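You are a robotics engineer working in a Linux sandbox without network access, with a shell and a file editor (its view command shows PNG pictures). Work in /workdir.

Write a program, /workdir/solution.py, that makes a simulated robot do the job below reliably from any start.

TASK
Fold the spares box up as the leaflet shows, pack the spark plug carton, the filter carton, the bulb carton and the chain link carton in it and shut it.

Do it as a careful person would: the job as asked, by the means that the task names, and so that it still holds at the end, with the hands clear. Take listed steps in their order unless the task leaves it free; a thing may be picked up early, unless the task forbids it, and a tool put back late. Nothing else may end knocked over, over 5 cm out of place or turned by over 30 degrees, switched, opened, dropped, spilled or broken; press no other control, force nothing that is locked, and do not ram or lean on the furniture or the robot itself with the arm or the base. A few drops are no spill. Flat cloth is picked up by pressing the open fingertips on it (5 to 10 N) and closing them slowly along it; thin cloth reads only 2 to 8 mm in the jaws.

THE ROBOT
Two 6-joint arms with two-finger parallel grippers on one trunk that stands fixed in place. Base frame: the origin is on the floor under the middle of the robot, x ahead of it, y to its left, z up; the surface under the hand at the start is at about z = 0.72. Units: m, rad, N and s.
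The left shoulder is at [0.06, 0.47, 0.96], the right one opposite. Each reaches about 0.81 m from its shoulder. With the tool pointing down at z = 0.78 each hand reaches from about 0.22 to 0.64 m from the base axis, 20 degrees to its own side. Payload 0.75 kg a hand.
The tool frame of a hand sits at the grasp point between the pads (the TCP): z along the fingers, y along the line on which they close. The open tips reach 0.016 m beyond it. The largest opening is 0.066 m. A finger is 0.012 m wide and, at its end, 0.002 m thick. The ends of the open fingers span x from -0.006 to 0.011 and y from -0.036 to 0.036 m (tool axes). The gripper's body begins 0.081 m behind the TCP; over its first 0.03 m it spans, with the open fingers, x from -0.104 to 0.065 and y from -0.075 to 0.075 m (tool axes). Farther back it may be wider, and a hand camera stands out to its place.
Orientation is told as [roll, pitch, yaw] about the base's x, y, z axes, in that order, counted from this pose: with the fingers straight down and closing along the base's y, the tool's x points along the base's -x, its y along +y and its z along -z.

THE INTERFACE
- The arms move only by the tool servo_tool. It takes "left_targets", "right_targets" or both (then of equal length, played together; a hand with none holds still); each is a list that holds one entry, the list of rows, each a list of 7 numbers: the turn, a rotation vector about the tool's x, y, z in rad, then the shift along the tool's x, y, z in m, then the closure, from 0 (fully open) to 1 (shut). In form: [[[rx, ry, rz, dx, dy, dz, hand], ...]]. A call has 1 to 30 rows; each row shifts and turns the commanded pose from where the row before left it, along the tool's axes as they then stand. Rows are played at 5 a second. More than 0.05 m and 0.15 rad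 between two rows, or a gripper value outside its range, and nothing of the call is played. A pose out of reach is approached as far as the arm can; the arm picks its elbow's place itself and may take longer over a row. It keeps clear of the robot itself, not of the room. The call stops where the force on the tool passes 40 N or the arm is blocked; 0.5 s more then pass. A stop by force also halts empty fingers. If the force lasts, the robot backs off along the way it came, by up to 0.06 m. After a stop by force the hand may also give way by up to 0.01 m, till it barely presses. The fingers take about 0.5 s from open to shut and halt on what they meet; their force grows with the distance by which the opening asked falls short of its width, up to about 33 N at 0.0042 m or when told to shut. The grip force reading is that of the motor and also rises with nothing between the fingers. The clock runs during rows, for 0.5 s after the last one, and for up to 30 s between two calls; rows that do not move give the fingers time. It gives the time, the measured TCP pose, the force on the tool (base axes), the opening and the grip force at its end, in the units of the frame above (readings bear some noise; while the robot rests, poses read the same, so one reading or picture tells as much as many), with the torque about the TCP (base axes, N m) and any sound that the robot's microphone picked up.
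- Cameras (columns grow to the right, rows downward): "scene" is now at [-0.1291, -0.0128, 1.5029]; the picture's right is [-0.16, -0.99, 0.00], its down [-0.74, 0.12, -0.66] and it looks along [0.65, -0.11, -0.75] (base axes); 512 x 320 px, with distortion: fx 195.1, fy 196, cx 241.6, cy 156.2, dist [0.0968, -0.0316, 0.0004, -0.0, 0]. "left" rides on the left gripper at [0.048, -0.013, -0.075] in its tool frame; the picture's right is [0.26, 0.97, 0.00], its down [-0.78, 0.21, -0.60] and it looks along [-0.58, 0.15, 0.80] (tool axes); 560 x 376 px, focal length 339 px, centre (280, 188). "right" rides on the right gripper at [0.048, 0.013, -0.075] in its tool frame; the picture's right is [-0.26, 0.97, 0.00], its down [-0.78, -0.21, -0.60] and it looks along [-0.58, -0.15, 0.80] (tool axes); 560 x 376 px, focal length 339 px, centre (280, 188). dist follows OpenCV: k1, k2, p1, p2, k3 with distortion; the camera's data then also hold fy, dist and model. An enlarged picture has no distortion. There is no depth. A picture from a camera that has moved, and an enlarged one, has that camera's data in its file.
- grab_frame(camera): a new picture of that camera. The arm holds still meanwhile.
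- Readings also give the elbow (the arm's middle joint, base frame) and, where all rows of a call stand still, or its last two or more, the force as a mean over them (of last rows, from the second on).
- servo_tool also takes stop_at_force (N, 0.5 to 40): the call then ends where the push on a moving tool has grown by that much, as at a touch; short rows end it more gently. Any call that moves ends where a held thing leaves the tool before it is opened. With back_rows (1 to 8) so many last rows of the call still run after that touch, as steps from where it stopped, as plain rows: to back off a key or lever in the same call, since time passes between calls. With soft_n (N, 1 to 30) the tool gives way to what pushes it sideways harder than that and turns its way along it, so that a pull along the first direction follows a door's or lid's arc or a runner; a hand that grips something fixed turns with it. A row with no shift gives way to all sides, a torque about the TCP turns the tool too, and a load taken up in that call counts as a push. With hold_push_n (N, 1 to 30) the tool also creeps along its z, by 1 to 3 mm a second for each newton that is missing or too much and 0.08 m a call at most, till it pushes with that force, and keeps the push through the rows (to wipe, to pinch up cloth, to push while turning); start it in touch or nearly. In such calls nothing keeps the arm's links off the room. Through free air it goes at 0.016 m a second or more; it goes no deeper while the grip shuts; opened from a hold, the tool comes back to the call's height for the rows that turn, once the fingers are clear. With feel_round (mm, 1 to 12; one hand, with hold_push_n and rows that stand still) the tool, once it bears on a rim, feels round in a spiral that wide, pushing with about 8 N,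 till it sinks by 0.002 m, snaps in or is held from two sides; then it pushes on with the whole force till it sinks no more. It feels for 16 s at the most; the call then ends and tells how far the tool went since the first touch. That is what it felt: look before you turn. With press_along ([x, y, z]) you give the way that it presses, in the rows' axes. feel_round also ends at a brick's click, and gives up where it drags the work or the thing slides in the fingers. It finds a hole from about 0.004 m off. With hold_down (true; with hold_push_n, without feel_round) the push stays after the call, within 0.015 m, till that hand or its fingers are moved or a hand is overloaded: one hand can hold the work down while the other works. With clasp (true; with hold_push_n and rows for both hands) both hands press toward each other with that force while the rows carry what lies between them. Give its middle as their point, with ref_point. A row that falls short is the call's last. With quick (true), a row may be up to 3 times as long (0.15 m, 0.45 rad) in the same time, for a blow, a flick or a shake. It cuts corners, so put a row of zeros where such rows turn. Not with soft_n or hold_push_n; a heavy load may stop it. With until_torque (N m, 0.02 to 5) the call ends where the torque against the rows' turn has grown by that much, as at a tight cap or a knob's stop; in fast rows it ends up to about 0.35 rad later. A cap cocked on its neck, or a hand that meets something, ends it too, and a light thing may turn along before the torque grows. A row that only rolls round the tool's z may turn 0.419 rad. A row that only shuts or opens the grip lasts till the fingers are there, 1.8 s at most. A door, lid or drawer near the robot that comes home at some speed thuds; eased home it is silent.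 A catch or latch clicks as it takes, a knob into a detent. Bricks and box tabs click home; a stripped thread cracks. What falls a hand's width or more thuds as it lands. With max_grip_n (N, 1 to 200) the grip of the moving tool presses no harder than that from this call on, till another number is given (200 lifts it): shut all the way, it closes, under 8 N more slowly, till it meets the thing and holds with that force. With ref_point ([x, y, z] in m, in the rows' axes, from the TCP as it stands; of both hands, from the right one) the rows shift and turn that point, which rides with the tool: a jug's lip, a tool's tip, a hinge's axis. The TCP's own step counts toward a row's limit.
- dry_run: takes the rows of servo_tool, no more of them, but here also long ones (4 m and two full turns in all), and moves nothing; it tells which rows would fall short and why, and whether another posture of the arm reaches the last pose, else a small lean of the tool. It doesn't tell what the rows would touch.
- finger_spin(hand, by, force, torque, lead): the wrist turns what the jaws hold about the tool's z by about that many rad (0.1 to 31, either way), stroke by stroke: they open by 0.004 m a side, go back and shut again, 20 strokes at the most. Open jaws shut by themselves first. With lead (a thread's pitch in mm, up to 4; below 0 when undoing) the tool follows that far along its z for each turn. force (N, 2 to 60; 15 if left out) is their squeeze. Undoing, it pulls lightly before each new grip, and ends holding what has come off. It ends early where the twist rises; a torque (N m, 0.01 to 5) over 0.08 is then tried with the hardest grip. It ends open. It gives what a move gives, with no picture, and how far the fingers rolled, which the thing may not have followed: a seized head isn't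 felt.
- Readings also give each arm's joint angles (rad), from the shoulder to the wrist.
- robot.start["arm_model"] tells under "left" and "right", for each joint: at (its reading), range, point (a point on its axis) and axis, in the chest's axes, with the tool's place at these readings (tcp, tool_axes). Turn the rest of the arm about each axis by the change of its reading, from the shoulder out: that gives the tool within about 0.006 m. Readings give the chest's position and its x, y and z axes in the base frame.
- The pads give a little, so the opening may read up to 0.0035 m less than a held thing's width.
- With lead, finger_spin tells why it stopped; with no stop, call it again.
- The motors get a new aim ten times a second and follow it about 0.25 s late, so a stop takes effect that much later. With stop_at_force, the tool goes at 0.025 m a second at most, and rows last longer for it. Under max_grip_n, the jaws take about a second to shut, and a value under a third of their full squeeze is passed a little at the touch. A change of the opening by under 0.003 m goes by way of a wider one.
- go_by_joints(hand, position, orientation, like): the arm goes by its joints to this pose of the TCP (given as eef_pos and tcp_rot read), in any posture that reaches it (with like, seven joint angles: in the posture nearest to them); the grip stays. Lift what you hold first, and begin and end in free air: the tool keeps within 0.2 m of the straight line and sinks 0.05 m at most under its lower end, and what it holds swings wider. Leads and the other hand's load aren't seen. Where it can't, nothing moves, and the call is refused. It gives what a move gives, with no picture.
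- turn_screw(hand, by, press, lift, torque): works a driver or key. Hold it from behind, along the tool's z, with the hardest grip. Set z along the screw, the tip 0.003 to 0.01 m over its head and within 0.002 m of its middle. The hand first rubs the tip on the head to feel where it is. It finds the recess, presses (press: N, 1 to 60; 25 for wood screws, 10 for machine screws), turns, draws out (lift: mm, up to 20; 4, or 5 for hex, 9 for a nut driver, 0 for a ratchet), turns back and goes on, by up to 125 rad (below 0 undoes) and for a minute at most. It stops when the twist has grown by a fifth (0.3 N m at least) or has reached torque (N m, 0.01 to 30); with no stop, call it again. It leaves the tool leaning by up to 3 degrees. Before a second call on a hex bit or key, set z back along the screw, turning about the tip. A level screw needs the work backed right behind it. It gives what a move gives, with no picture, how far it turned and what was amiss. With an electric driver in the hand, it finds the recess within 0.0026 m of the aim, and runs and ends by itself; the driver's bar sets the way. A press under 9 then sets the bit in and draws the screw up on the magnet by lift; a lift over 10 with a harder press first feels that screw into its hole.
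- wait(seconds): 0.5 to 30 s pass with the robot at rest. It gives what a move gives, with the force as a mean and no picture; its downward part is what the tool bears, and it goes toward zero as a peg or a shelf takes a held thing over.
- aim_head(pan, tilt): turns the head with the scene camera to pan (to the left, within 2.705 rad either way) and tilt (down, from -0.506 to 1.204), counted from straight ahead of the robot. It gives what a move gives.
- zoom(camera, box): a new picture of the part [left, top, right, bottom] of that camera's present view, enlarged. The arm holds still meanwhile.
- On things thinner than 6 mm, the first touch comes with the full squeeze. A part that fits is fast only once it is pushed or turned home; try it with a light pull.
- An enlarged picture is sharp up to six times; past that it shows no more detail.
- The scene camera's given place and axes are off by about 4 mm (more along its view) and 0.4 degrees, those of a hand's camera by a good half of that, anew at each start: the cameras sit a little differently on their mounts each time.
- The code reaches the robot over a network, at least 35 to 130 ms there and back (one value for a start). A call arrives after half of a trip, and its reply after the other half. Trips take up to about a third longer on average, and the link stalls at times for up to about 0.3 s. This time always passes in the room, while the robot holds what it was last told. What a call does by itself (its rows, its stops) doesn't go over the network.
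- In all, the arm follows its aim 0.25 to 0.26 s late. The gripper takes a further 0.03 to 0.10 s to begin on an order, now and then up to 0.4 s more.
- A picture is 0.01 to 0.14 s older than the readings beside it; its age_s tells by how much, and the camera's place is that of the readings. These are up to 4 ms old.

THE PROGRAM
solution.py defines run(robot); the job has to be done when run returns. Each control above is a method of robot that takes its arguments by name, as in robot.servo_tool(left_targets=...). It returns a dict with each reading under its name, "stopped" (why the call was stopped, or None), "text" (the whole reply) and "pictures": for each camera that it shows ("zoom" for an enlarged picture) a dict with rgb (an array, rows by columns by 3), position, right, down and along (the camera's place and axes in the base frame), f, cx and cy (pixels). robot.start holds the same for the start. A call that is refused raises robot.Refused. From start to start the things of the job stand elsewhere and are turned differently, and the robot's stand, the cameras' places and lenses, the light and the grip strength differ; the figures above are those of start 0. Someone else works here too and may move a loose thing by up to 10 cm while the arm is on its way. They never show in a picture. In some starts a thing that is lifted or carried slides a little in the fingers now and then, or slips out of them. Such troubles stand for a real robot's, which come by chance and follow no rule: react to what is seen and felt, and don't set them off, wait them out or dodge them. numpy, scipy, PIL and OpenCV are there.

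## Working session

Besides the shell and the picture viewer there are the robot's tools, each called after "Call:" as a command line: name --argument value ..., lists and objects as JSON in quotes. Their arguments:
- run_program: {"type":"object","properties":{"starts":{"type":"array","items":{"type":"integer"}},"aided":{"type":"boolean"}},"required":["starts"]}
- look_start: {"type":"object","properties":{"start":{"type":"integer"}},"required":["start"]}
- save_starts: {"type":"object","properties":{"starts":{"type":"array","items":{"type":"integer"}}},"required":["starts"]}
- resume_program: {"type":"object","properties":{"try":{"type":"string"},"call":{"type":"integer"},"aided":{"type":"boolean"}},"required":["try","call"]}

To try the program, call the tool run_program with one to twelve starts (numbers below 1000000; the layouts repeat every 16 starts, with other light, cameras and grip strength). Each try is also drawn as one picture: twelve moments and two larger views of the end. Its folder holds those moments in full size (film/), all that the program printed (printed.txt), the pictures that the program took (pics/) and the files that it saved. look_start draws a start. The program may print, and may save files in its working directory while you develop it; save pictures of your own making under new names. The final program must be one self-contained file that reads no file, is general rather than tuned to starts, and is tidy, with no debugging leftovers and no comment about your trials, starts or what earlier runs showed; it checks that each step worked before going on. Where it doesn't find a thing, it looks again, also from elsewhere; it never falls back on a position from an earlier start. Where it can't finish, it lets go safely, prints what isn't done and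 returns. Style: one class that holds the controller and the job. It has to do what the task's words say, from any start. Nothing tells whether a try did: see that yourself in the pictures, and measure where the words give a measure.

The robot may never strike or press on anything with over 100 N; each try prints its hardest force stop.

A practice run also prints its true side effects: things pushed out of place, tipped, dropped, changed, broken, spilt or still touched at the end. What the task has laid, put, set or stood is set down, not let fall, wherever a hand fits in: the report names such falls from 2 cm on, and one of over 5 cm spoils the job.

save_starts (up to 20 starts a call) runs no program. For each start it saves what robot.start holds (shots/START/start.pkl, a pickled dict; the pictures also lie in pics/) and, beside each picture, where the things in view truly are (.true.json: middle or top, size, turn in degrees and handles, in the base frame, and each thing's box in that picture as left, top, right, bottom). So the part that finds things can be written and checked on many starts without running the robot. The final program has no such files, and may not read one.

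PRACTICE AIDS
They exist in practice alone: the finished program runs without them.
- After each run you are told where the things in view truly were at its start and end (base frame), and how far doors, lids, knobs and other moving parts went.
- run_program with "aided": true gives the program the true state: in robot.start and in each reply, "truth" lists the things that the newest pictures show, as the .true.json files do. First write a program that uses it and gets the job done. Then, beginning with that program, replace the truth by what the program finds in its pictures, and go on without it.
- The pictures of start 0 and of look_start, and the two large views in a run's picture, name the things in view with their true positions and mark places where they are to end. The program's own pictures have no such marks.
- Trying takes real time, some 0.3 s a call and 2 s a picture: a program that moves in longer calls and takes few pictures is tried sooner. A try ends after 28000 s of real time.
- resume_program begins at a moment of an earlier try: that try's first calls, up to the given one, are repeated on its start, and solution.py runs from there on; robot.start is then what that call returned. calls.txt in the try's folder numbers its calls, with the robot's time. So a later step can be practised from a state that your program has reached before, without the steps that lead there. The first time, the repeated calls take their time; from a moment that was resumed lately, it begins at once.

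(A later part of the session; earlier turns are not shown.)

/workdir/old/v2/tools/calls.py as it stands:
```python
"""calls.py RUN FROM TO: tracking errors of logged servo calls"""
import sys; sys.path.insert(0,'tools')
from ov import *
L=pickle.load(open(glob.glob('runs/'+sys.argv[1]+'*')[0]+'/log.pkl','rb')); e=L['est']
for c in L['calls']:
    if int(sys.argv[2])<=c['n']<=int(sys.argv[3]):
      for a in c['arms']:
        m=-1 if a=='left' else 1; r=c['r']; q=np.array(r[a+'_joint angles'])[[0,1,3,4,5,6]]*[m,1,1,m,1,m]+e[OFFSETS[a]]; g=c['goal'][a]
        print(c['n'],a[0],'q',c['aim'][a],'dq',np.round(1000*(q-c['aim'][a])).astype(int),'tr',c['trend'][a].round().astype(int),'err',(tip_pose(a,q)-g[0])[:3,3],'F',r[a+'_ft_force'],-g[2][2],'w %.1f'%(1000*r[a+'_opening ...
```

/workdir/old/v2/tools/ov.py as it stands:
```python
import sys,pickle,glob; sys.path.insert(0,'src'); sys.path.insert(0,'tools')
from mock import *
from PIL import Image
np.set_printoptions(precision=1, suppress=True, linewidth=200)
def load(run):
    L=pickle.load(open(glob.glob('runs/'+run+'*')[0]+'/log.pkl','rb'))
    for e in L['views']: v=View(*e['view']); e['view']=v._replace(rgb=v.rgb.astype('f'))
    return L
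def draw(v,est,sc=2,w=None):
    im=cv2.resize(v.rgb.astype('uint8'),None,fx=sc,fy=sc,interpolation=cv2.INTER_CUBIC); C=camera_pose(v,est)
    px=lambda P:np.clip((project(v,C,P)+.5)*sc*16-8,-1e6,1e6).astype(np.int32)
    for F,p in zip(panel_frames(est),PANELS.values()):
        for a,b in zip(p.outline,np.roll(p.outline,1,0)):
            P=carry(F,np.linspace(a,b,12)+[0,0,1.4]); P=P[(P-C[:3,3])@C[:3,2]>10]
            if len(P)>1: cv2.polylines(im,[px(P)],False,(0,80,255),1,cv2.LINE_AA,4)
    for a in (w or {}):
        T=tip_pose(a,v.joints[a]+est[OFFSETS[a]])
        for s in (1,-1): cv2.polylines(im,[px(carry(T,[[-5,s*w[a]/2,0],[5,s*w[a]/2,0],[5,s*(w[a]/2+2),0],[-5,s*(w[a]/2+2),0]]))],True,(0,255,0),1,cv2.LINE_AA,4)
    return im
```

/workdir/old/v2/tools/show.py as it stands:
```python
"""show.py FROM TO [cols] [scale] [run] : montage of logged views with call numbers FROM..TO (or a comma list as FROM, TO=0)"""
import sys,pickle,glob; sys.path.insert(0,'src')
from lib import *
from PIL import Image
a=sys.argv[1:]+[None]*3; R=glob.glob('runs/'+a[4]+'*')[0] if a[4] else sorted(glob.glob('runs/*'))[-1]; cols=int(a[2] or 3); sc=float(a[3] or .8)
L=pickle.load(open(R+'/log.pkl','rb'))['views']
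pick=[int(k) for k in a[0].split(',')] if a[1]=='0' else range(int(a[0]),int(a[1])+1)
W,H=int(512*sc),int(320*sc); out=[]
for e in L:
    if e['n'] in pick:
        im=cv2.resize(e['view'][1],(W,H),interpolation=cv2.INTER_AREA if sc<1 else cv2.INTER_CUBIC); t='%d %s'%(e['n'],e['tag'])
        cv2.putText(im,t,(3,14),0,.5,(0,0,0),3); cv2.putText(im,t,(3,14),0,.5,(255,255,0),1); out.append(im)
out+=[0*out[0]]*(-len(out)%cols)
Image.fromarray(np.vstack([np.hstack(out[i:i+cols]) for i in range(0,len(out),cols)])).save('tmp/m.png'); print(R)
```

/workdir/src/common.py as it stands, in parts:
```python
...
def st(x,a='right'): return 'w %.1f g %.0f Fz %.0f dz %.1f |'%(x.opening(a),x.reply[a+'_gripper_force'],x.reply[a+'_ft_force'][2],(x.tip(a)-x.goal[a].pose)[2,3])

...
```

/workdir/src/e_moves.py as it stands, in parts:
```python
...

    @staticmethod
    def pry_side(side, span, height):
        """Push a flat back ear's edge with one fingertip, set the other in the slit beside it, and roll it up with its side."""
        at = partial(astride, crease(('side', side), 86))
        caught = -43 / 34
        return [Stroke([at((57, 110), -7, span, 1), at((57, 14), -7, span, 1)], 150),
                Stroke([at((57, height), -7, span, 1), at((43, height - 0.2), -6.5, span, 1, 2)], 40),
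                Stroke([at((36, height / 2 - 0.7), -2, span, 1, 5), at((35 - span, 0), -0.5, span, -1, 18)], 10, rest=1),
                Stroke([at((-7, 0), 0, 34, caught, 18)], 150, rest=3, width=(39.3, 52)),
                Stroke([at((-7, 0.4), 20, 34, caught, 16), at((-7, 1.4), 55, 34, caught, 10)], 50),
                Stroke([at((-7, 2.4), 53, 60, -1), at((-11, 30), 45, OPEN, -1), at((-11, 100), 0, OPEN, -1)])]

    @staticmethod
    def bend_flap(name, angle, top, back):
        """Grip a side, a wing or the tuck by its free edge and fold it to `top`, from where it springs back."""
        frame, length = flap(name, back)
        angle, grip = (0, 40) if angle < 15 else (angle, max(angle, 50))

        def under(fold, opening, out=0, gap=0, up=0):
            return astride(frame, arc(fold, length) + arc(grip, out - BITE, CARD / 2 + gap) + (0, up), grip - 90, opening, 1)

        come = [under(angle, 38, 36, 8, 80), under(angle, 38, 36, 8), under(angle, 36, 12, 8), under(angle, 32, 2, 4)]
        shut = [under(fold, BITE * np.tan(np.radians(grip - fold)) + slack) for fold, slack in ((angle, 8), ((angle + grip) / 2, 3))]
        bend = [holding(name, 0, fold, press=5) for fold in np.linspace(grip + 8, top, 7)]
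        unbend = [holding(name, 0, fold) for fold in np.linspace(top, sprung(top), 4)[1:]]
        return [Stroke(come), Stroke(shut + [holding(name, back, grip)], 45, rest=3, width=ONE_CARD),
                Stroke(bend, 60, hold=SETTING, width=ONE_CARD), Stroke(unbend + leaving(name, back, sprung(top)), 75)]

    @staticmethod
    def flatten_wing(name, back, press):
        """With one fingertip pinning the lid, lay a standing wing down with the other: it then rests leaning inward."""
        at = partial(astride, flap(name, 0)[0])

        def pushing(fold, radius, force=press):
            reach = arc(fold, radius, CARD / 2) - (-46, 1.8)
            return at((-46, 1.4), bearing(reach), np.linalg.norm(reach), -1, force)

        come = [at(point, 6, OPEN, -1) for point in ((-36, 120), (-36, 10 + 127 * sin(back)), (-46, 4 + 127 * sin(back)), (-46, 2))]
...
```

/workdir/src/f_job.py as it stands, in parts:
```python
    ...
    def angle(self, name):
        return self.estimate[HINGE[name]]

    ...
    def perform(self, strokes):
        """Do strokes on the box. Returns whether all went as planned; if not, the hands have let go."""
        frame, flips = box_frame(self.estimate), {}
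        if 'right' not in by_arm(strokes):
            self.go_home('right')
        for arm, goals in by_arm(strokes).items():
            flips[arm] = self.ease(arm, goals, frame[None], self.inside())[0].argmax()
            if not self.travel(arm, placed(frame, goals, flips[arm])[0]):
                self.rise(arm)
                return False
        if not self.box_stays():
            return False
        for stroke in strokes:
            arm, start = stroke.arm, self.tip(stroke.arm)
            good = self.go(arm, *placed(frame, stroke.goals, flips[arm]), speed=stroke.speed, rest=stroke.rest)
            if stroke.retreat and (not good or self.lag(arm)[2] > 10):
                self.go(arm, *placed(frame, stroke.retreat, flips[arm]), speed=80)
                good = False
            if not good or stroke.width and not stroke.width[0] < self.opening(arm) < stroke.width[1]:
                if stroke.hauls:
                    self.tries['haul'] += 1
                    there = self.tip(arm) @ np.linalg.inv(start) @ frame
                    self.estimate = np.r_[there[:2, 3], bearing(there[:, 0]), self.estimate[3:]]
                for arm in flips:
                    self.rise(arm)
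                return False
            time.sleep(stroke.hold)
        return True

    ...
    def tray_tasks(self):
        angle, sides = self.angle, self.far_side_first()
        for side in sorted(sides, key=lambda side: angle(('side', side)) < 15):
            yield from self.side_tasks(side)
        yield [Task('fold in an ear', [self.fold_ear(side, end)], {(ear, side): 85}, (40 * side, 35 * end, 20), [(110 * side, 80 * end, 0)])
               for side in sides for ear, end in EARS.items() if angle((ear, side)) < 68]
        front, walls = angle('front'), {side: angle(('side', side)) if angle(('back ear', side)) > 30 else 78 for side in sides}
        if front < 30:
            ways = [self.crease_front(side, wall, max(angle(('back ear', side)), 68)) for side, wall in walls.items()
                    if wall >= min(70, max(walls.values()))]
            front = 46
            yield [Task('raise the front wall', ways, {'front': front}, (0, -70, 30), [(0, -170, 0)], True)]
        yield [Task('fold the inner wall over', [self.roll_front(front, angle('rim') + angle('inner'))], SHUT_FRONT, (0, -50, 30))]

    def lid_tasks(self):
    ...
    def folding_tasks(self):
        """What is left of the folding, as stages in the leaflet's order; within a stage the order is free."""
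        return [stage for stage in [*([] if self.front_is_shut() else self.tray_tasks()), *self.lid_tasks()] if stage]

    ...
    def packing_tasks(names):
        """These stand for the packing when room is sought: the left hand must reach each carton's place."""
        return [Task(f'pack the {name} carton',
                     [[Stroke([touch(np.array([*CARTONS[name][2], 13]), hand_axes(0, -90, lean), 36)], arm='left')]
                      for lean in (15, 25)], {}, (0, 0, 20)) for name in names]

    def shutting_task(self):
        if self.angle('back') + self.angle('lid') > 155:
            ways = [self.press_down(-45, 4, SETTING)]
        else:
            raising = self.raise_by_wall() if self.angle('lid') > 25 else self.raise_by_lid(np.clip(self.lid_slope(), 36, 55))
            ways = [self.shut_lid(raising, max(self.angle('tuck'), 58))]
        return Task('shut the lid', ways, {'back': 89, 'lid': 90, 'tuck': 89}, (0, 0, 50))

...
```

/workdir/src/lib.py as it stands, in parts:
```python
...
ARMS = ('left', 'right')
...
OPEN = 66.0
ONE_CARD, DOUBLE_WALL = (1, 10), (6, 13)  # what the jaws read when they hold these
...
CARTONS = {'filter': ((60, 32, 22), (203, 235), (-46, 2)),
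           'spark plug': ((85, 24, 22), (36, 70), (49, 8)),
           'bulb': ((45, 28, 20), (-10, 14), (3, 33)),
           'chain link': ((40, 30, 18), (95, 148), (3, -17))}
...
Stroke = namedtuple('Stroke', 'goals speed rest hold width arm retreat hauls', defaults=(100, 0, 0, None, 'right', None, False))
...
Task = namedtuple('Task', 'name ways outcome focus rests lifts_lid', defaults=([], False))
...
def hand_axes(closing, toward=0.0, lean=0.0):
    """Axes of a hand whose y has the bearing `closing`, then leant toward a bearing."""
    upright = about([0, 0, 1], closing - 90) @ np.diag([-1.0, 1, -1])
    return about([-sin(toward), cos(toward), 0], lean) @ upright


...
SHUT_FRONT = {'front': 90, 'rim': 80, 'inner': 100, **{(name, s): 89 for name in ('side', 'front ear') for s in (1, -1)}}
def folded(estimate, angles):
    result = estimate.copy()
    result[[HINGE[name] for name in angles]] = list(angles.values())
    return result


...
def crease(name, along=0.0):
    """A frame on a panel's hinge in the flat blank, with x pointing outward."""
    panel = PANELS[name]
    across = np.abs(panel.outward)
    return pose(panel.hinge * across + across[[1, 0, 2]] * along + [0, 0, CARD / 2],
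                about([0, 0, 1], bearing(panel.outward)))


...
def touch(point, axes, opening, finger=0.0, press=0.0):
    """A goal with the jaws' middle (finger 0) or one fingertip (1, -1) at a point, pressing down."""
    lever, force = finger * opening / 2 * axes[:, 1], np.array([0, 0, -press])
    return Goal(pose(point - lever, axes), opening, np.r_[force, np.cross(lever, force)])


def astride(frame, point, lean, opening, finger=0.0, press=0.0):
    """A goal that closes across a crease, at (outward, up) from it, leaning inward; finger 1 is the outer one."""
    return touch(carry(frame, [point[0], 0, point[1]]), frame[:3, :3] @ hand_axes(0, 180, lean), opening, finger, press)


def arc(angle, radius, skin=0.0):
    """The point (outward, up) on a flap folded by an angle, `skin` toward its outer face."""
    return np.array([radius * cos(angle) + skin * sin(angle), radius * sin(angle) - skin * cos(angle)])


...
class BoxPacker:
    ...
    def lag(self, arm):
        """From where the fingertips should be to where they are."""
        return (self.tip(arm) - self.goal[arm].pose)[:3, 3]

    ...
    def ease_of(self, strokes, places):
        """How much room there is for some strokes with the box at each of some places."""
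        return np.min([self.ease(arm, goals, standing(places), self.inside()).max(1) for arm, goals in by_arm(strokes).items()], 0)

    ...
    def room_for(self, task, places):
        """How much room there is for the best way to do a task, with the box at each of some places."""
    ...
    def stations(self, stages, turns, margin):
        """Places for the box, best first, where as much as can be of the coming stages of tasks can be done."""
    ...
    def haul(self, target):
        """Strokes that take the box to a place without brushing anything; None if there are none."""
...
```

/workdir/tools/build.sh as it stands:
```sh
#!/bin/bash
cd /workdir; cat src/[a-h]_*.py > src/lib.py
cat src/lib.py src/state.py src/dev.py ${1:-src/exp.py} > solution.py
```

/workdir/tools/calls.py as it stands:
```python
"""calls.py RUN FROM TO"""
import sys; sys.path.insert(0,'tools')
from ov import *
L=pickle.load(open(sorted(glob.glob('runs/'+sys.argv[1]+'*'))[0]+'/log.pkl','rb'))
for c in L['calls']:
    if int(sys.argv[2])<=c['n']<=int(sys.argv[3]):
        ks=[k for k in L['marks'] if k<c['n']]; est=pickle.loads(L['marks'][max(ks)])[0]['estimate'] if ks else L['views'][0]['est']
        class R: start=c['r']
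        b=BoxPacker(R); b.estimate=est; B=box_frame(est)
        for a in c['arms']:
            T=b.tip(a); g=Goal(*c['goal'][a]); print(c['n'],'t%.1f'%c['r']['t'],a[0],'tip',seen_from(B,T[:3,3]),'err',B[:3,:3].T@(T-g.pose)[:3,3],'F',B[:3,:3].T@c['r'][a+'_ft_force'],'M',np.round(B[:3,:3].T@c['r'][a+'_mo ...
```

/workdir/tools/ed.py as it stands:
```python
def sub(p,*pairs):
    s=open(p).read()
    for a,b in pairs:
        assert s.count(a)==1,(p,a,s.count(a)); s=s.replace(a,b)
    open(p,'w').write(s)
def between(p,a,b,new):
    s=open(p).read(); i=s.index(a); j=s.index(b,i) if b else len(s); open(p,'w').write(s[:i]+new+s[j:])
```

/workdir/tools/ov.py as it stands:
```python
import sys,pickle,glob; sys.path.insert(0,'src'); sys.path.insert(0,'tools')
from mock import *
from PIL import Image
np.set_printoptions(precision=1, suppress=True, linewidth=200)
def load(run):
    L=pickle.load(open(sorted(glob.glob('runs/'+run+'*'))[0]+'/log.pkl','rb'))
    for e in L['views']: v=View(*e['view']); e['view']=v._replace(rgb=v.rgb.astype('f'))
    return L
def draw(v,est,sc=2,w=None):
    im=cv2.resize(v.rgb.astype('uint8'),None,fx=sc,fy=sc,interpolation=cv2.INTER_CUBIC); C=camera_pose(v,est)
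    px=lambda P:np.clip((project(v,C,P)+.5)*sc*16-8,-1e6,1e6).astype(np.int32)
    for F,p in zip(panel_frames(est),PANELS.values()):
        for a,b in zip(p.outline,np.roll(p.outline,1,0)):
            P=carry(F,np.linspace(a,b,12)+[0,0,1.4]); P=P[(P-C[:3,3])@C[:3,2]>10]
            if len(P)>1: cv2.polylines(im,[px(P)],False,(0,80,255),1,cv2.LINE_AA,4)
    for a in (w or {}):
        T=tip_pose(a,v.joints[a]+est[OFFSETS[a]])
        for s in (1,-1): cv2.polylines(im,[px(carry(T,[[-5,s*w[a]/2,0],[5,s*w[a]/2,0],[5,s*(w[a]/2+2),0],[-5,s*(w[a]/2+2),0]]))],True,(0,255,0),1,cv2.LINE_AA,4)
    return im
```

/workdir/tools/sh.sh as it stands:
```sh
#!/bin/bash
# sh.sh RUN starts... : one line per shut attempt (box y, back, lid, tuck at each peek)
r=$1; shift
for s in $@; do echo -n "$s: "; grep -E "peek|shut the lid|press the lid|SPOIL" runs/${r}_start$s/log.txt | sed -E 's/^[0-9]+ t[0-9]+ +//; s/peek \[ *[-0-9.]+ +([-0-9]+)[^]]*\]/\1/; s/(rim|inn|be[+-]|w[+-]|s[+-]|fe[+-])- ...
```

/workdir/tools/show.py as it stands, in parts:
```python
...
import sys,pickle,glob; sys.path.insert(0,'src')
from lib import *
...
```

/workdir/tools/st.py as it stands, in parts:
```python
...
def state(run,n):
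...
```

View /workdir/tmp/m.png

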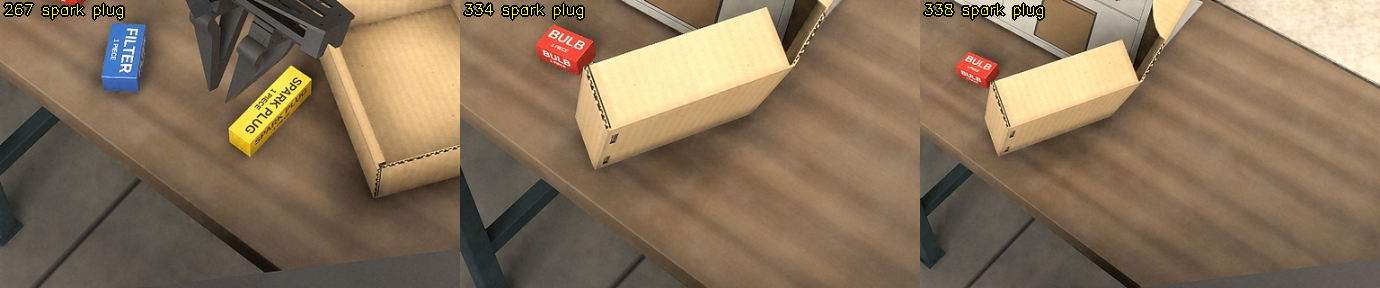

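```bash
cd /workdir; sh tools/sh.sh 063 64 66 67 69 72 71 73 75
```

```text
64: TEST SPOILED SHUT|0|0|-2 b90 l6|-4 b90 l53|-10 b90 l49|-6 b89 l62 t109|-6 b89 l79 t108|-12 b81 l61|-12 b51 l47|=> b51 l47 
|0 l47|0 l47|-1 b85 l45|-15 b91 l44 t76|-91 b28 l67 t67|-91 l95 t67|-93 b23 t66|-93 b23 t66|-93 b23 t66|-93 b23 t66|-93 b22 t66|FAILED shut the lid [64.2, 53.4, 32.4]|=> b22 
|=> 
|1 l47 t66|1 b21 l47|-1 b82 l48|-11 b91 t79|-21 b86 l45|-19 b86 l45|-61 b48 l46 t66|-61 b48 l46 t66|-61 b48 l46 t66|FAILED shut the lid [64.4, 49.8]|=> b48 
|=> 
|=> 
|=> 
|
66: TEST SPOILED SHUT|1|1|-5 b90 l6|-7 b90 l54|-15 b90 l50|-8 b89 l62 t108|-8 b89 l78 t110|-13 b82 l62|-13 b51 l47|=> b51 l47 
|1|1|-3 b82|-14 b91 t73|-81 b38 l36 t62|-82 b38 l36 t62|-85 b38 l36 t62|-103 b30 l42 t61|-106 b29 t61|-106 b35 l39 t61|=> b35 l39 t61 
|=> 
|1|1|-2 b83 l42|-13 b91 l44 t68|-60 b83 l63 t65|-43 b90 l70 t65|-125 b47 l42 t65|-125 b47 l42 t65|-125 b47|-125 b47|-125 b47|FAILED shut the lid [65.0, 53.6, 29.6]|=> b47 l41 
|=> 
|0|0|-2 b82|-13 b91 l44 t67|-35 b84 l69|-17 b91 l74|-31 b90 l68|-37 b88 l66|-114 t57|-114 t57|-114 t57|FAILED shut the lid [65.0, 53.6, 30.0]|=> t57 
|=> 
|
67: TEST SPOILED SHUT|0|0|-7 b88 l6|-8 b90 l50|-14 b90 l47 t70|-7 b90 l62 t103|-6 b90 l78 t103|-12 b82 l61|-13 b51 l46|=> b51 l46 
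|0 l46|0 b51 l46|-3 b80 l44|-11 b91 t74|-130 b37 l34|-130 b37 l34|-130 b37 l34|-130 b37 l34|-130 b37 l34|-124 b37 l34 t55|=> b37 l34 t55 
|=> 
|=> 
|0|0|-4 b86 l43|-20 b91 l42 t68|-70 b81 l60 t67|-54 b90 l64 t67|-70 b83 l63 t67|-113 b48 l44 t67|-113 b48 l42 t65|-113 b48 l42 t65|-113 b48 l42 t65|FAILED shut the lid [64.9, 53.1, 29.4]|=> b48 l42 t65 
|=> 
|-0 l43|-0 l43|-2 b86|-15 b91 t67|-40 b84 l64 t60|-22 b90 l72 t54|-35 b88 l65 t54|-41 b85 l63 t53|-79 b38 l35 t55|-79 b38 l35 t55|-79 b38 l35 t55|FAILED shut the lid [64.9, 53.6, 29.9]|=> b38 l35 t55 
|=> 
|=> 
|=> 
|
69: TEST SPOILED SHUT|-0|-0|-0 b90 l6|-2 b90 l52|-11 b90 l49|-6 b89 l61 t108|-5 b90 l76 t108|-12 b82 l60|-13 b51 l44|=> b51 l44 
|-0|-0|1 b85 l42|-6 b91 l42 t70|-56 b86 l63 t68|-44 b90 l67 t68|-53 b90 l66 t68|-58 b86 l65 t68|-106 b45 l40 t68|-106 b45 l40 t68|-106 b45 l40 t68|FAILED shut the lid [65.3, 53.4, 29.9]|=> b45 l40 
|=> 
|0|0|1 b86|-8 b91 t72|-5 b86 l39|-3 b89 l38|-37 b52 l38|-37 b52 l38|-37 b52 l38|FAILED shut the lid [64.9, 53.4]|=> b52 
|=> 
|=> 
|=> 
|
72: TEST SPOILED SHUT|-0|-0|-4 b89 l6|-5 b90 l50|-14 b90 l49 t69|-4 b89 l61 t103|-4 b90 l78 t97|-10 b81 l61|-10 b51 l46|=> b51 l46 
|-0|-0|-0 b78|-5 b91 t70|15 b90 l41|16 b89 l41|-11 l42|-11 l42|-11 l42|FAILED shut the lid [65.0, 49.6]|=> l42 
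|=> t28 
|=> t52 
|=> t67 
|
71: 0|0|-0 b90 l7|-2 b90 l52|-10 b90 l48|-5 b89 l62 t108|-5 b89 l78 t110|-10 b89 l90 t90|-10 l91 t89|-10 l91 t89|=> b89 l91 t89 
|
73: -1|-1|-6 b87 l6|-7 b91 l49|-14 b90 l48 t73|-3 b90 l62 t101|-4 b90 l79 t99|-8 b89 l91 t89|-8 l92 t88|-8 l93 t87|=> b87 l93 t87 
|
75: -0|-0|-0 b90 l10|-1 b90 l53|-9 b90 l51|-8 b87 l64 t116|-8 b89 l78 t113|-12 b90 l91 t89|-12 l91 t89|-12 l92 t89|=> b90 l92 t89 
|
```

```bash
cd /workdir; grep peek runs/063_start66/log.txt | cut -d' ' -f1 | tr '\n' ' '; python3 tools/calls.py 063_start66 413 427; python3 tools/calls.py 063_start66 441 458
```

```text
417 419 421 423 426 428 430 432 434 446 448 450 452 455 457 459 461 463 465 498 500 502 504 507 509 511 513 515 517 519 550 552 554 556 559 561 563 565 567 569 571 413 t1292.4 l tip [  -0.6 -101.5  113.4] err [-0.6 -4.9  2. ] F [ 3.  -4.2  2.2] M [-0.3 -0.4 -0.1] w 0.0/0 g 24 
414 t1295.9 r tip [  0.4 310.4 109.1] err [ 0.4 -0.6 -3.1] F [-1.7  0.8  3.3] M [-0.5 -1.2  0.6] w 66.1/66 g 0 
416 t1299.2 l tip [  0.6 -79.2  28.1] err [ 0.6 -2.6  1.7] F [ 4. -6.  4.] M [ 0.4 -0.1 -0.5] w 0.0/0 g 25 
418 t1301.1 r tip [  4.6 233.5  51.9] err [ 4.6 -1.4 -2.4] F [3.6 0.6 3.7] M [-0.3 -0.6  0.3] w 66.1/66 g 0 
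420 t1305.2 r tip [-0.1 84.6 63.5] err [-0.1  2.1 -2.5] F [4.6 3.8 4.1] M [-0.8 -1.3  0.4] w 66.1/66 g 0 
422 t1307.0 r tip [-1.8 48.  56.2] err [-1.8  4.7 -3.5] F [ 1.8  3.2 -3. ] M [-0.4  0.8  0. ] w 65.7/66 g 0 
424 t1313.7 l tip [  0.3 -65.7 162.6] err [ 0.3 -0.2  2.3] F [ 1.3 -4.3  0.3] M [-0.7 -0.3 -0.4] w 23.9/24 g 0 
425 t1318.6 l tip [  1.1 -44.  134.9] err [1.1 0.8 1.8] F [-3.4  8.7 -1.2] M [-0.8 -0.2  0.1] w 54.0/54 g 0 
427 t1320.5 l tip [ -2.7 -41.9  96. ] err [-2.7 -2.4  3. ] F [ 3.4 -8.7  3.3] M [-1.5 -0.4 -0.4] w 32.3/32 g 1 
442 t1369.1 l tip [ -1.3 -99.4 113. ] err [-1.3 -2.8  1.6] F [-1.3  0.8  2. ] M [ 0.3 -0.4 -0.2] w 0.0/0 g 23 
443 t1374.6 r tip [ -0.4 242.6 109.2] err [-0.4  1.  -2.2] F [-4.7 -0.  -3.4] M [-0.5  0.2  1.8] w 0.0/0 g 25 
445 t1377.7 l tip [  2.6 -78.4  26.2] err [ 2.6 -1.8 -0.2] F [ 2.7 -4.6  2.4] M [ 0.5 -0.3 -0.7] w 0.0/0 g 22 
447 t1379.6 r tip [  0.9 202.   23.6] err [ 0.9  0.4 -2.8] F [4.  1.6 3.8] M [-0.7 -1.3  0.1] w 0.0/0 g 24 
449 t1383.7 r tip [-2.5 79.1 44.5] err [-2.5  2.5 -4.2] F [-0.4  2.2 -4.9] M [-1.   0.2  0.9] w 27.7/28 g 0 
451 t1385.0 r tip [-20.   69.2  56.9] err [-20.   26.   -2.8] F [ 2.8 18.6  3.1] M [-5.6 -1.   2.4] w 64.2/66 g 0 
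453 t1391.7 l tip [-31.2 -85.5 165.7] err [-31.2 -19.9   5.6] F [  1.  -20.4   8.2] M [ 0.7 -1.9 -0.6] w 26.6/24 g 0 
454 t1396.5 l tip [ -0.4 -45.8 132.9] err [-0.4 -1.2  0.2] F [-3.3  8.  -1.9] M [-1.2 -0.7  0.1] w 53.6/54 g 0 
456 t1398.4 l tip [ -0.4 -42.5  96.3] err [-0.4 -3.   3.4] F [ 2.4 -8.   1. ] M [-0.3 -1.  -0.7] w 31.9/32 g 0 
458 t1400.2 l tip [  0.7 -47.5  64.4] err [ 0.7 -0.7  4. ] F [-0.   1.8  2. ] M [-0.4 -0.6 -0.3] w 35.7/36 g 0 
```

```bash
cd /workdir; python3 tools/show.py 421,423,426,450,452,455 0 3 1.0 063_start66
```

```text
runs/063_start66
```

View /workdir/tmp/m.png

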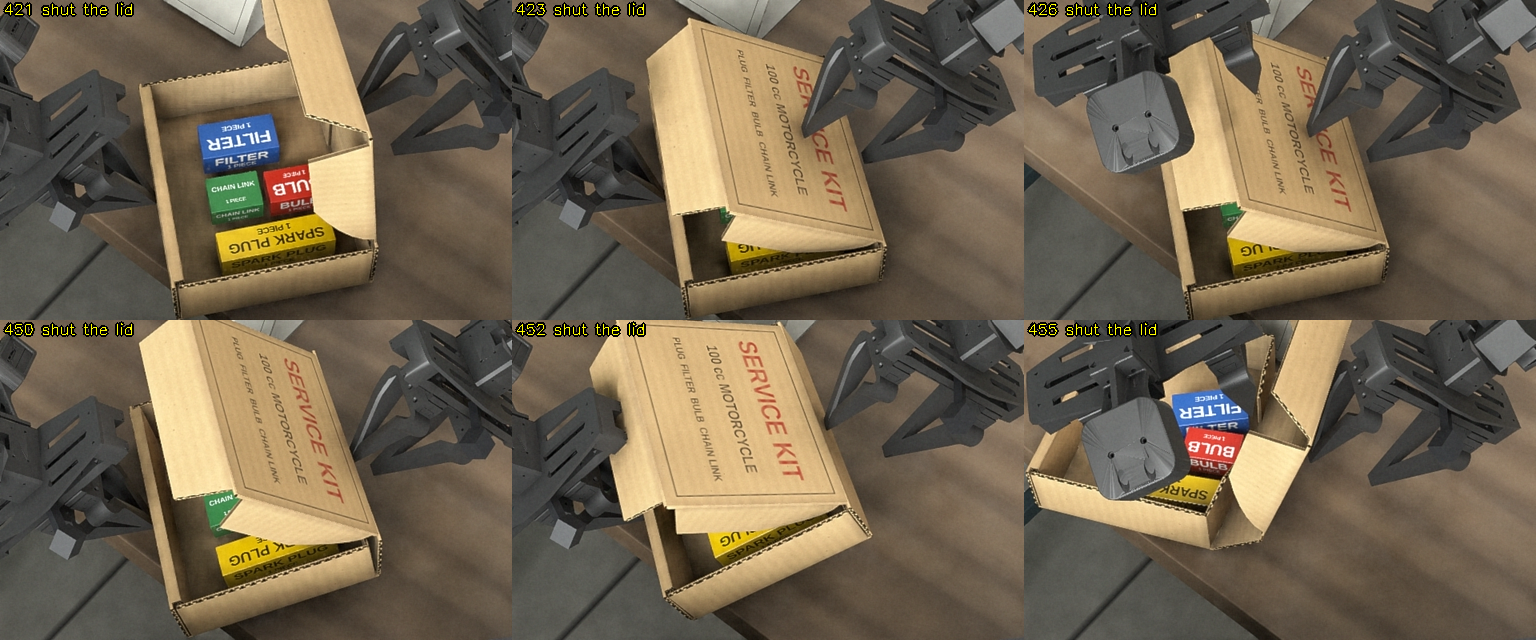

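```bash
cd /workdir; sed -n '/def shut_lid/,$p' old/r062/e_moves.py | head -48; sh tools/sh.sh 062 53 57 59 | cut -c1-330
```

```text
    def shut_lid(raising, tuck):
        """The left hand stops the box while the right raises the lid; then it pinches the tuck in and presses."""
        front = partial(astride, crease('front'))
        slide = 8  # raising the lid pushes the box so far forward

        def on_lid(lid, point, lean, *rest):
            frame = shifted(0, -slide, 0) @ hinged('back', 89.5) @ hinged('lid', lid) @ crease('tuck')
            return astride(frame, point, lean - 89 - lid, *rest)

        def pinching(lid, fold, lean, opening=None, clear=0):
            point = arc(fold, 26, CARD / 2)
            return on_lid(lid, point + (clear, 0), lean, opening or (point[1] + CARD / 2) / sin(lean + 91 - lid), -1)

        def pressing(lid, lean, opening, press=0):
            return on_lid(lid, (-26, -CARD / 2), lean, opening, 1, press)

        near = [pinching(lid, tuck, 22, 54, 6) for lid in (38, 53)]
        left = partial(Stroke, speed=60, rest=1, arm='left')
        return [left([front(point, -45, 0) for point in ((25, 110), (25, 25), (5, 25))], speed=100), *raising[:-1],
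                left([front((30, 30), -45, 0), front((30, 155), -30, 0)] + near),
                left([pinching(57, 76, 22, 46, 1), pinching(60, 96, 22, 40), pinching(62, 118, 22)], retreat=near[::-1]),
                left([pinching(71, 118, 27), pinching(79, 115, 34)], retreat=near[::-1]),
                left([pressing(80.5, 20, 37), pressing(82, 0, 44), pressing(89.5, 0, 44, 4)], speed=35, hold=SETTING,
                     retreat=[pressing(55, 15, 44)]),
                raising[-1], left([pressing(85, 0, 44), pressing(55, 15, 44)])]

53: TEST SPOILED SHUT|-0|-0|-3 b90 l6|-4 b90 l52|-11 b90 l50|-8 b88 l63 t107|-7 b89 l79 t104|-14 b81 l60 t64|-14 b51 l46|=> b51 l46 t63 
|-0|-0|-1 b90|-29 b59 l42|-29 b59 l42|-29 b59 l42|-30 b58 l41|-30 l41|-30 l41|=> l41 
|-1 l50 t63|-1 l50 t63|-3 b44 l73|-8 b73 l64|-4 t63|4 l50 t63|4 l49 t63|4 l49 t63|4 t63|FAILED shut the lid [64.1]|=> 
|-0 l49 t63|-0 l49 t63|-1 b48 l73|-6 b84 l60 t63|-2 t63|5 l50 t63|6 l50 t63|6 l50 t63|6 t63|FAILED shut the lid [64.4]|=> b32 
|-0 l50 t63|-0 b32 l50|-4 b84 l52 t63|-28 b49 l50 t63|-28 b49 l50 t63|-28 b49 l50|-29 b49 l49|-28 l49 t63|-28 l49 t63|=> b36 
|
57: TEST SPOILED SHUT|0|0|-3 b90 l8|-5 b90 l55|-11 b90 l51|-10 b89 l61 t112|-9 b89 l79 t108|-15 b82 l61|-16 b51 l47|=> b51 l47 
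|0 t65|0|-4 b90 t65|-30 b58 t65|-30 b58 t65|-30 b58|-30 b58 l42|-31 l42 t65|-32 l42 t65|=> l42 
|0 t65|0|-5 b90 t65|-27 b59 t65|-27 b59 t65|-28 b59|-28 b58|-28 t65|-28 t65|=> 
|1 l42|1 b50 l42|-4 b89 l42|-28 b59|-28 b59|-28 b59|-30 b58 l42|-30 l42|-30 l42|=> 
|1|1|-3 b90|-27 b59|-27 b59|-27 b59|-28 b58|-28|-29|=> 
|
59: TEST SPOILED SHUT|0|0|-3 b90 l7|-4 b90 l52|-12 b90 l51|-8 b90 l61 t115|-8 b90 l77 t114|-15 b80 l60|-16 b51 l46|=> b51 l46 
|0 t68|0|-3 b90 t68|-28 b62 l56 t94|-28 b62 t69|-28 b62|-34 b56|-35 l58 t116|-35 t75|=> b45 t75 
|0 l45 t75|0 b45 l45|-2 b90 l43 t75|-27 b63 l55 t97|-27 b63 t75|-27 b63|-32 b57|-32 l59 t116|-32 l46 t76|=> 
|
```

```bash
cd /workdir; cat tools/ed.py tools/st.py tools/mock.py tools/all.sh
```

```text
def sub(p,*pairs):
    s=open(p).read()
    for a,b in pairs:
        assert s.count(a)==1,(p,a,s.count(a)); s=s.replace(a,b)
    open(p,'w').write(s)
def between(p,a,b,new):
    s=open(p).read(); i=s.index(a); j=s.index(b,i) if b else len(s); open(p,'w').write(s[:i]+new+s[j:])
import sys; sys.path.insert(0,'tools')
from ov import *
def state(run,n):
    L=pickle.load(open(sorted(glob.glob('runs/'+run+'*'))[0]+'/log.pkl','rb')); k=max(k for k in L['marks'] if k<=n)
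    d,tr,_,_,rep=pickle.loads(L['marks'][k]); x=BoxPacker.__new__(BoxPacker); d['goal']={k:Goal(*g) for k,g in d['goal'].items()}; d['cartons']={k:Carton(*g) for k,g in d['cartons'].items()}; vars(x).update(d); x.reply=rep; return x,tr
if __name__=='__main__':
  x,tr=state('061_start46',426); c=x.cartons['chain link']; print(c.frame[:3,3],bearing(c.frame[:,0]),seen_from(x.leaflet,c.frame[:3,3]),seen_from(x.bench,c.frame[:3,3]),bearing(x.leaflet[:,0]))
  for cw in (0,1):
    for pitch in (-45,-32,-15,0,15,32,45):
        row=[]
        for roll in (-33,-22,-11,0,11,22,33):
            T=c.frame@pose([0,0,0],about([0,0,1],90*cw))@pose([0,0,8],about([1,0,0],roll)@hand_axes(90,0,pitch)); w=c.size[1-cw]
            G=[Goal(shifted(0,0,72)@T,w+10),Goal(T,w+10)]; r=x.finger_room('left','chain link',G); f=r.argmax(); G=placed(np.eye(4),G,f)
            q=solve_arm('left',np.array([g.pose for g in G])); j=100*np.minimum(q-EASY[0],EASY[1]-q).min(0)
            row.append('%4.0f(j%d %3.0f l%3.0f)'%(r.max(),j.argmin(),j.min(),x.clearance(np.vstack([hand_cloud(g) for g in G]),CARTONS)))
        print(cw,'%3d'%pitch,*row)
"""Kinematic stand-in for the robot: checks reach and row sizes of solution.py offline."""
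import sys,runpy,json,glob,pickle,io,contextlib,os; sys.path.insert(0,'src')
from lib import *
class Mock:
    class Refused(Exception): pass
    def __init__(s,n):
        s.start=pickle.load(open(f'shots/{n}/start.pkl','rb')); b=BoxPacker(s); s.T={a:b.read_tcp(a) for a in ARMS}; s.g={a:0 for a in ARMS}
        tr={}
        for f in glob.glob(f'shots/{n}/pics/*.true.json'):
            for t in json.load(open(f))['things']: tr[t['name']]=t
        s.tr=tr; s.truth=list(tr.values()); s.start['truth']=s.truth; s.t=0; s.qs={a:[b.read_joints(a)] for a in ARMS}
    def rep(s):
        r=dict(s.start,text='',pictures={},t=s.t)
        for a in ARMS:
            q=s.qs[a][-1]; q=q+sag(a,q+sag(a,q)); T=tcp_pose(a,q); q=q*([-1,1,1,-1,1,-1] if a=='left' else 1)
            r[a+'_eef_pos']=T[:3,3]/1000; r[a+'_tcp_rot']=Rotation.from_matrix(T[:3,:3]@hand_axes(90)).as_euler('xyz'); r[a+'_opening']=max(.002,(1-s.g[a])*.066); r[a+'_mean force']=r[a+'_ft_force']=[0,0,0]
            r[a+'_joint angles']=np.insert(q,2,0)
        return r
    def add(s,a):
        q=solve_arm(a,s.T[a]@pose(TIP,np.eye(3)))
        s.qs[a].append(q)
    def go_by_joints(s,hand,position,orientation):
        s.T[hand]=pose(1000*np.array(position),Rotation.from_euler('xyz',orientation).as_matrix()@hand_axes(90)); s.add(hand); return s.rep()
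    def servo_tool(s,**k):
        for a in ARMS:
            R=k.get(a+'_targets',[[]])[0]; assert len(R)<=30
            for r in R:
                assert np.linalg.norm(r[:3])<=.15 and np.linalg.norm(r[3:6])<=.05 and 0<=r[6]<=1,r
                s.T[a]=s.T[a]@pose(1000*np.array(r[3:6]),turn(r[:3])); s.g[a]=r[6]; s.add(a)
        s.t+=.5+.2*max(len(k.get(a+'_targets',[[]])[0]) for a in ARMS)
        return s.rep()
    def wait(s,**k): return s.rep()
    dry_run=aim_head=wait
    def grab_frame(s,camera,**k): return dict(pictures={camera:s.start['pictures'][camera],'zoom':s.start['pictures'][camera]},truth=s.truth)
    zoom=grab_frame
if __name__=='__main__':
    sys.path.insert(0,'tools'); from rooms import furnish
    g=runpy.run_path('solution.py'); D=g['Dev']; time.sleep=lambda t:setattr(m,'t',m.t+t)
    class W(float): __lt__=__gt__=lambda s,o:True; __sub__=lambda s,o:0
    def fb(s): s.scene=m.start['pictures']['scene']; furnish(s,m,N); return 1
    def fetch(s,arm,name,f=D.fetch):
        _,take,put,w=s.carrying(name,[arm]); c=s.cartons[name]; f(s,arm,name); s.say('  ',arm,name,'w',w,'lean',np.degrees(np.arcsin(-put[1].pose[:3,2]@box_frame(s.estimate)[:3,1])).round(),'roll',np.degrees(np.arcsin(take[1].pose[2,1])).round(),s.finger_room(arm,name,take)[0].round(),s.finger_room(arm,name,put)[0].round())
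        F=put[1].pose@np.linalg.inv(take[1].pose)@c.frame; s.cartons[name]=c._replace(frame=standing([*carry(F,[0,0,10])[:2],bearing(F[:,0])]))
    D.find_blank=D.find_room=fb; D.find_cartons=D.save=lambda *a:0; D.opening=lambda s,a:W(5); D.fit_carton=lambda s,name,*a:s.cartons[name]; D.fetch=fetch; D.is_shut=lambda s:s.angle('lid')>80; D.box_stays=lambda *a:True
    for N in map(int,sys.argv[1].split(',')):
        m=Mock(N); o=io.StringIO(); t0=time.time()
        if g['STATE']:
            d=pickle.loads(__import__('base64').b64decode(g['STATE'])); m.T=dict(d[0]['sent']); m.qs={a:[d[0]['aim'][a]] for a in ARMS}; m.truth=list(d[1].values())
        with contextlib.redirect_stdout(o): g['run'](m)
        o=o.getvalue()
        print(o if len(sys.argv)>2 else ' '.join(dict.fromkeys(re.sub(r'\.\d? *',' ',l[l.index('['):]) for l in o.split('\n') if ' move [' in l))+('\n'+o[-250:] if 'Error' in o or 'Trouble' in o or 'Not done' in o else ''))
        print('layout',N,'t %.0f cpu %.0f'%(m.t,time.time()-t0))
cd /workdir; export OMP_NUM_THREADS=1 OPENBLAS_NUM_THREADS=1; (python tools/mock.py ${1:-0,1,2,3,4,5,6,7} > tmp/o1 2>&1 &  python tools/mock.py ${2:-8,9,10,11,12,13,14,15} > tmp/o2 2>&1; wait); cat tmp/o1 tmp/o2 | tr -s ' ' | grep -v '^ ' | sed 's/\[ */(/g; s/ *\]/)/g' | cut -c1-300 | paste - -
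```

```bash
cd /workdir; cat > tmp/e1.py <<'E'
import sys; sys.path.insert(0,'tools')
from ed import *
between('src/e_moves.py','''    @staticmethod
    def roll_front''','''    @staticmethod
    def press_down''','''    @staticmethod
    def pinch_front():
        """With a fingertip on the hanging inner wall, pinch it against the front wall till its tabs go home."""
        at = partial(astride, crease('front'))
        down = [at((-25, 22), 6, 37, -1, 5)] + [at((-26, 4), 10, 35, -1, 5)] * 2
        return [Stroke(down + [at((-7, 7), 10, 0, 0, 3)], 55, rest=4, width=(6, 24)),
                Stroke([at((-6, 7), 0, 0), at((-5, 6), 12, 0, 0, 5), at((-5, 6), 12, 0, 0, 5)] * 3, 55, rest=2),
                Stroke([at((-6, 14), 0, 20), at((-20, 16), 0, OPEN), at((-20, 110), 0, OPEN)], 150)]

    def roll_front(self, front, curl):
        """Roll the inner wall over the ears and hand it from one fingertip to the other."""
        at, now = partial(astride, crease('front')), (front, curl / 2, curl / 2)

        def rolled(folds, opening, radius=14, shift=(0, 0), press=0):
            a, b, c = np.cumsum(folds)
            return at(arc(a, 48) + arc(b, 6.9) + arc(c, radius) + shift, c - 90, opening, 0, press)

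        roll = [rolled(folds, 0, shift=(-press / 2, 0), press=press) for folds, press in
                (((70, 5, 5), 3), ((87, 10, 10), 6), ((89, 14, 13), 14), ((90, 28, 20), 14), ((90, 56, 10), 14))]
        push = [at((-28, 52), lean, opening, 1, 12) for lean, opening in ((66, 26), (52, 46), (15, 46), (-25, 44))]
        swap = ([at((-28, 52), lean, 12, 1, 12) for lean in (-25, -25, 15)]
                + [at((-34, 42), lean, opening, -1, 9) for lean, opening in ((30, 16), (24, 64))])
        down = [at((-29, 35), 12, 64, -1, 9)] + [at((-25, 24), 2, 64, -1, 7)] * 2
        return [Stroke([rolled(now, 44, 62, (0, 30)), rolled(now, 44, 54), rolled(now, 44)]),
                Stroke([rolled(now, 0)], rest=3, width=ONE_CARD),
                *[Stroke(goals, 55) for goals in (roll, push, swap, down)], *self.pinch_front()]

    def push_front(self, arm, other, lean):
        """Push a creased inner wall over the ears. It is too limp to lever the front wall up, so the other hand pins the lid."""
        at = partial(astride, crease('front'), finger=1)
        pin = [touch(np.array([0, 210, height]), hand_axes(0, 90, lean), OPEN, 0, press)
               for height, press in ((110, 0), (15, 0), (3, 0), (2, 22))]
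        push = [at((1, 33), -55, 52), at((1, 33), -25, 40, press=6), at((1, 33), 0, 37, press=8)]
        strokes = [Stroke([at((115, height), -55, 52) for height in (100, 25)]), Stroke(push, 55), *self.pinch_front()]
        return [Stroke(pin, rest=1, arm=other), *[stroke._replace(arm=arm) for stroke in strokes], Stroke(pin[::-1], arm=other)]

''')
between('src/e_moves.py','''    @staticmethod
    def raise_by_wall''','''    @staticmethod
    def shut_lid''','''    @staticmethod
    def raise_by_crease():
        """Goals that push a creased lid up just above its crease; pushed farther out, it would hook its wings on the ears."""
        return [astride(crease('back'), point, -50, opening, -1) for point, opening in
                (((150, 130), 40), ((110, 53), 40), ((31, 53), 40), ((10, 60), 44), ((-16, 63), 48))]

''')
sub('src/f_job.py',("self.raise_by_wall()","self.raise_by_crease()"),
 ("(not good or self.lag(arm)[2] > 10)","(not good or self.lag(arm)[2] > 10 or np.linalg.norm(self.lag(arm)) > 14)"),
 ('''        yield [Task('fold the inner wall over', [self.roll_front(front, angle('rim') + angle('inner'))], SHUT_FRONT, (0, -50, 30))]
''','''        curl = angle('rim') + angle('inner')
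        if curl < 25:
            yield [Task('fold the inner wall over', [self.roll_front(front, curl)], SHUT_FRONT, (0, -50, 30))]
        else:
            ways = [self.push_front(*arms, lean) for arms in (ARMS, ARMS[::-1]) for lean in (0, 25)]
            yield [Task('push the inner wall over', ways, SHUT_FRONT, (0, -50, 30), [(x, 210, 0) for x in (-45, 45)])]
'''))
E
python3 tmp/e1.py; sh tools/build.sh
cat > tmp/t1.py <<'E'
import sys; sys.path.insert(0,'tools')
from st import *
for run in ['063_start%d'%k for k in range(64,76)]+['061_start44','062_start61','062_start62','062_start63']:
    n=[int(l.split()[0]) for l in open('runs/'+run+'/log.txt') if 'raise the front wall [' in l][0]
    x,tr=state(run,n); x.estimate=folded(x.estimate,{'front':53,'rim':28,'inner':28}); st=x.folding_tasks(); t0=time.time()
    here=x.room_for(st[0][0],x.estimate[None,:3])[0]
    S=x.stations(st+[x.packing_tasks(CARTONS),[x.shutting_task()]],np.arange(-180,180,9.),7); k=next((k for k,s in enumerate(S[:400]) if x.haul(s)),None)
    print(run,x.estimate[:3].round(),'here %.0f'%here,len(S),k,S[k].round() if k is not None else None,[round(x.ease_of(w,S[k][None])[0]) for w in st[0][0].ways] if k is not None else '','%.0fs'%(time.time()-t0))
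E
python3 tmp/t1.py
```

```text
063_start64 [ 380. -341.  -36.] here -25 82 0 [ 380. -284.    9.] [-41, -41, -25, 24] 9s
063_start65 [ 403. -342.  215.] here -64 0 None None  7s
063_start66 [ 411. -240.   28.] here 16 85 0 [ 380. -284.   19.] [-43, -43, -25, 26] 8s
063_start67 [ 420. -271.  226.] here -25 22 5 [ 326. -320.  361.] [-40, -40, -25, 14] 7s
063_start68 [ 382. -328.  -37.] here -25 276 0 [ 362. -266.   -1.] [-38, -38, -25, 24] 9s
063_start69 [ 360. -318.    4.] here 13 36 0 [ 398. -302.   22.] [-44, -44, -25, 19] 8s
063_start70 [ 532. -285.  231.] here -25 2 None None  7s
063_start71 [ 358. -268.    5.] here 25 85 0 [ 362. -284.    5.] [-40, -40, -25, 24] 10s
063_start72 [ 341. -280.    2.] here 20 103 0 [ 362. -284.   11.] [-42, -42, -25, 26] 9s
063_start73 [ 413. -297.  219.] here -52 40 0 [ 362. -302.  372.] [-43, -43, -25, 22] 9s
063_start74 [ 418. -203.   39.] here -3 109 0 [ 362. -212.   12.] [-42, -42, 23, 10] 8s
063_start75 [ 380. -319.  -38.] here -25 282 0 [ 362. -266.   -2.] [-38, -38, -25, 22] 13s
061_start44 [ 437. -378.  228.] here -25 12 None None  9s
062_start61 [ 343. -299.  -25.] here -25 24 0 [ 380. -302.   20.] [-44, -44, -25, 22] 7s
062_start62 [ 385. -339.  -38.] here -25 205 0 [ 362. -266.   -2.] [-38, -38, -25, 23] 11s
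062_start63 [ 384. -323.  -39.] here -25 170 0 [ 362. -266.   -3.] [-37, -37, -25, 22] 11s
```

```bash
cd /workdir; cat > tmp/e1.py <<'E'
import sys; sys.path.insert(0,'tools')
from ed import *
between('src/e_moves.py','''    def push_front''','''    @staticmethod
    def press_down''','''    def push_front(self, spot, toward):
        """Push a creased inner wall over the ears. It is too limp to lever the front wall up, so the left hand pins the lid."""
        at = partial(astride, crease('front'), finger=1)
        pin = [touch(np.array([*spot, height]), hand_axes(toward - 90, toward, 30), OPEN, 0, press)
               for height, press in ((110, 0), (15, 0), (5, 0), (4, 22))]
        push = [at((1, 33), -55, 52), at((1, 33), -25, 40, press=6), at((1, 33), 0, 37, press=8)]
        return [Stroke(pin, rest=1, arm='left'), Stroke([at((115, height), -55, 52) for height in (100, 25)]),
                Stroke(push, 55), *self.pinch_front(), Stroke(pin[::-1], arm='left')]

''')
sub('src/f_job.py',("[self.push_front(*arms, lean) for arms in (ARMS, ARMS[::-1]) for lean in (0, 25)]","[self.push_front((x, 200), toward) for x, toward in ((0, 90), (-30, 135), (-60, 180), (60, 20))]"))
E
python3 tmp/e1.py; sh tools/build.sh; sed -i "s/^for run in .*/for run in ['063_start65','063_start67','063_start70','061_start44','061_start35','060_start33','062_start51','063_start68']:/; s/,7); k=/,int(sys.argv[1])); k=/" tmp/t1.py; python3 tmp/t1.py 7;  python3 tmp/t1.py 0
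```

```text
063_start65 [ 403. -342.  215.] here -64 13 0 [ 362. -266.   44.] [-47, -25, -25, 13] 11s
063_start67 [ 420. -271.  226.] here -25 79 20 [ 326. -320.  361.] [14, -5, -16, -25] 9s
063_start70 [ 532. -285.  231.] here -25 26 None None  10s
061_start44 [ 437. -378.  228.] here -25 46 None None  12s
061_start35 [ 411. -265.  227.] here -28 68 26 [ 326. -320.  362.] [14, -9, -25, -25] 10s
060_start33 [ 442. -300.  242.] here -27 13 3 [ 362. -284.  404.] [-47, -25, -25, 11] 9s
062_start51 [ 430. -305.  229.] here -25 63 55 [ 290. -302.  391.] [-49, -49, -25, 9] 9s
063_start68 [ 382. -328.  -37.] here -26 334 0 [ 380. -284.   -1.] [16, 22, 5, -25] 11s
063_start65 [ 403. -342.  215.] here -64 108 2 [ 344. -338.  368.] [13, -9, -25, -25] 13s
063_start67 [ 420. -271.  226.] here -25 188 2 [ 362. -302.  361.] [16, 21, -5, -25] 10s
063_start70 [ 532. -285.  231.] here -25 69 None None  12s
061_start44 [ 437. -378.  228.] here -25 156 77 [ 362. -320.   48.] [-47, -25, -25, 2] 23s
061_start35 [ 411. -265.  227.] here -28 195 3 [ 362. -302.  362.] [17, 21, -10, -25] 15s
060_start33 [ 442. -300.  242.] here -27 107 1 [ 362. -320.  350.] [-15, 13, -5, -25] 13s
062_start51 [ 430. -305.  229.] here -25 187 75 [ 308. -284.  364.] [14, -32, -45, -25] 18s
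063_start68 [ 382. -328.  -37.] here -26 535 0 [ 380. -284.   -1.] [16, 22, 5, -25] 20s
```

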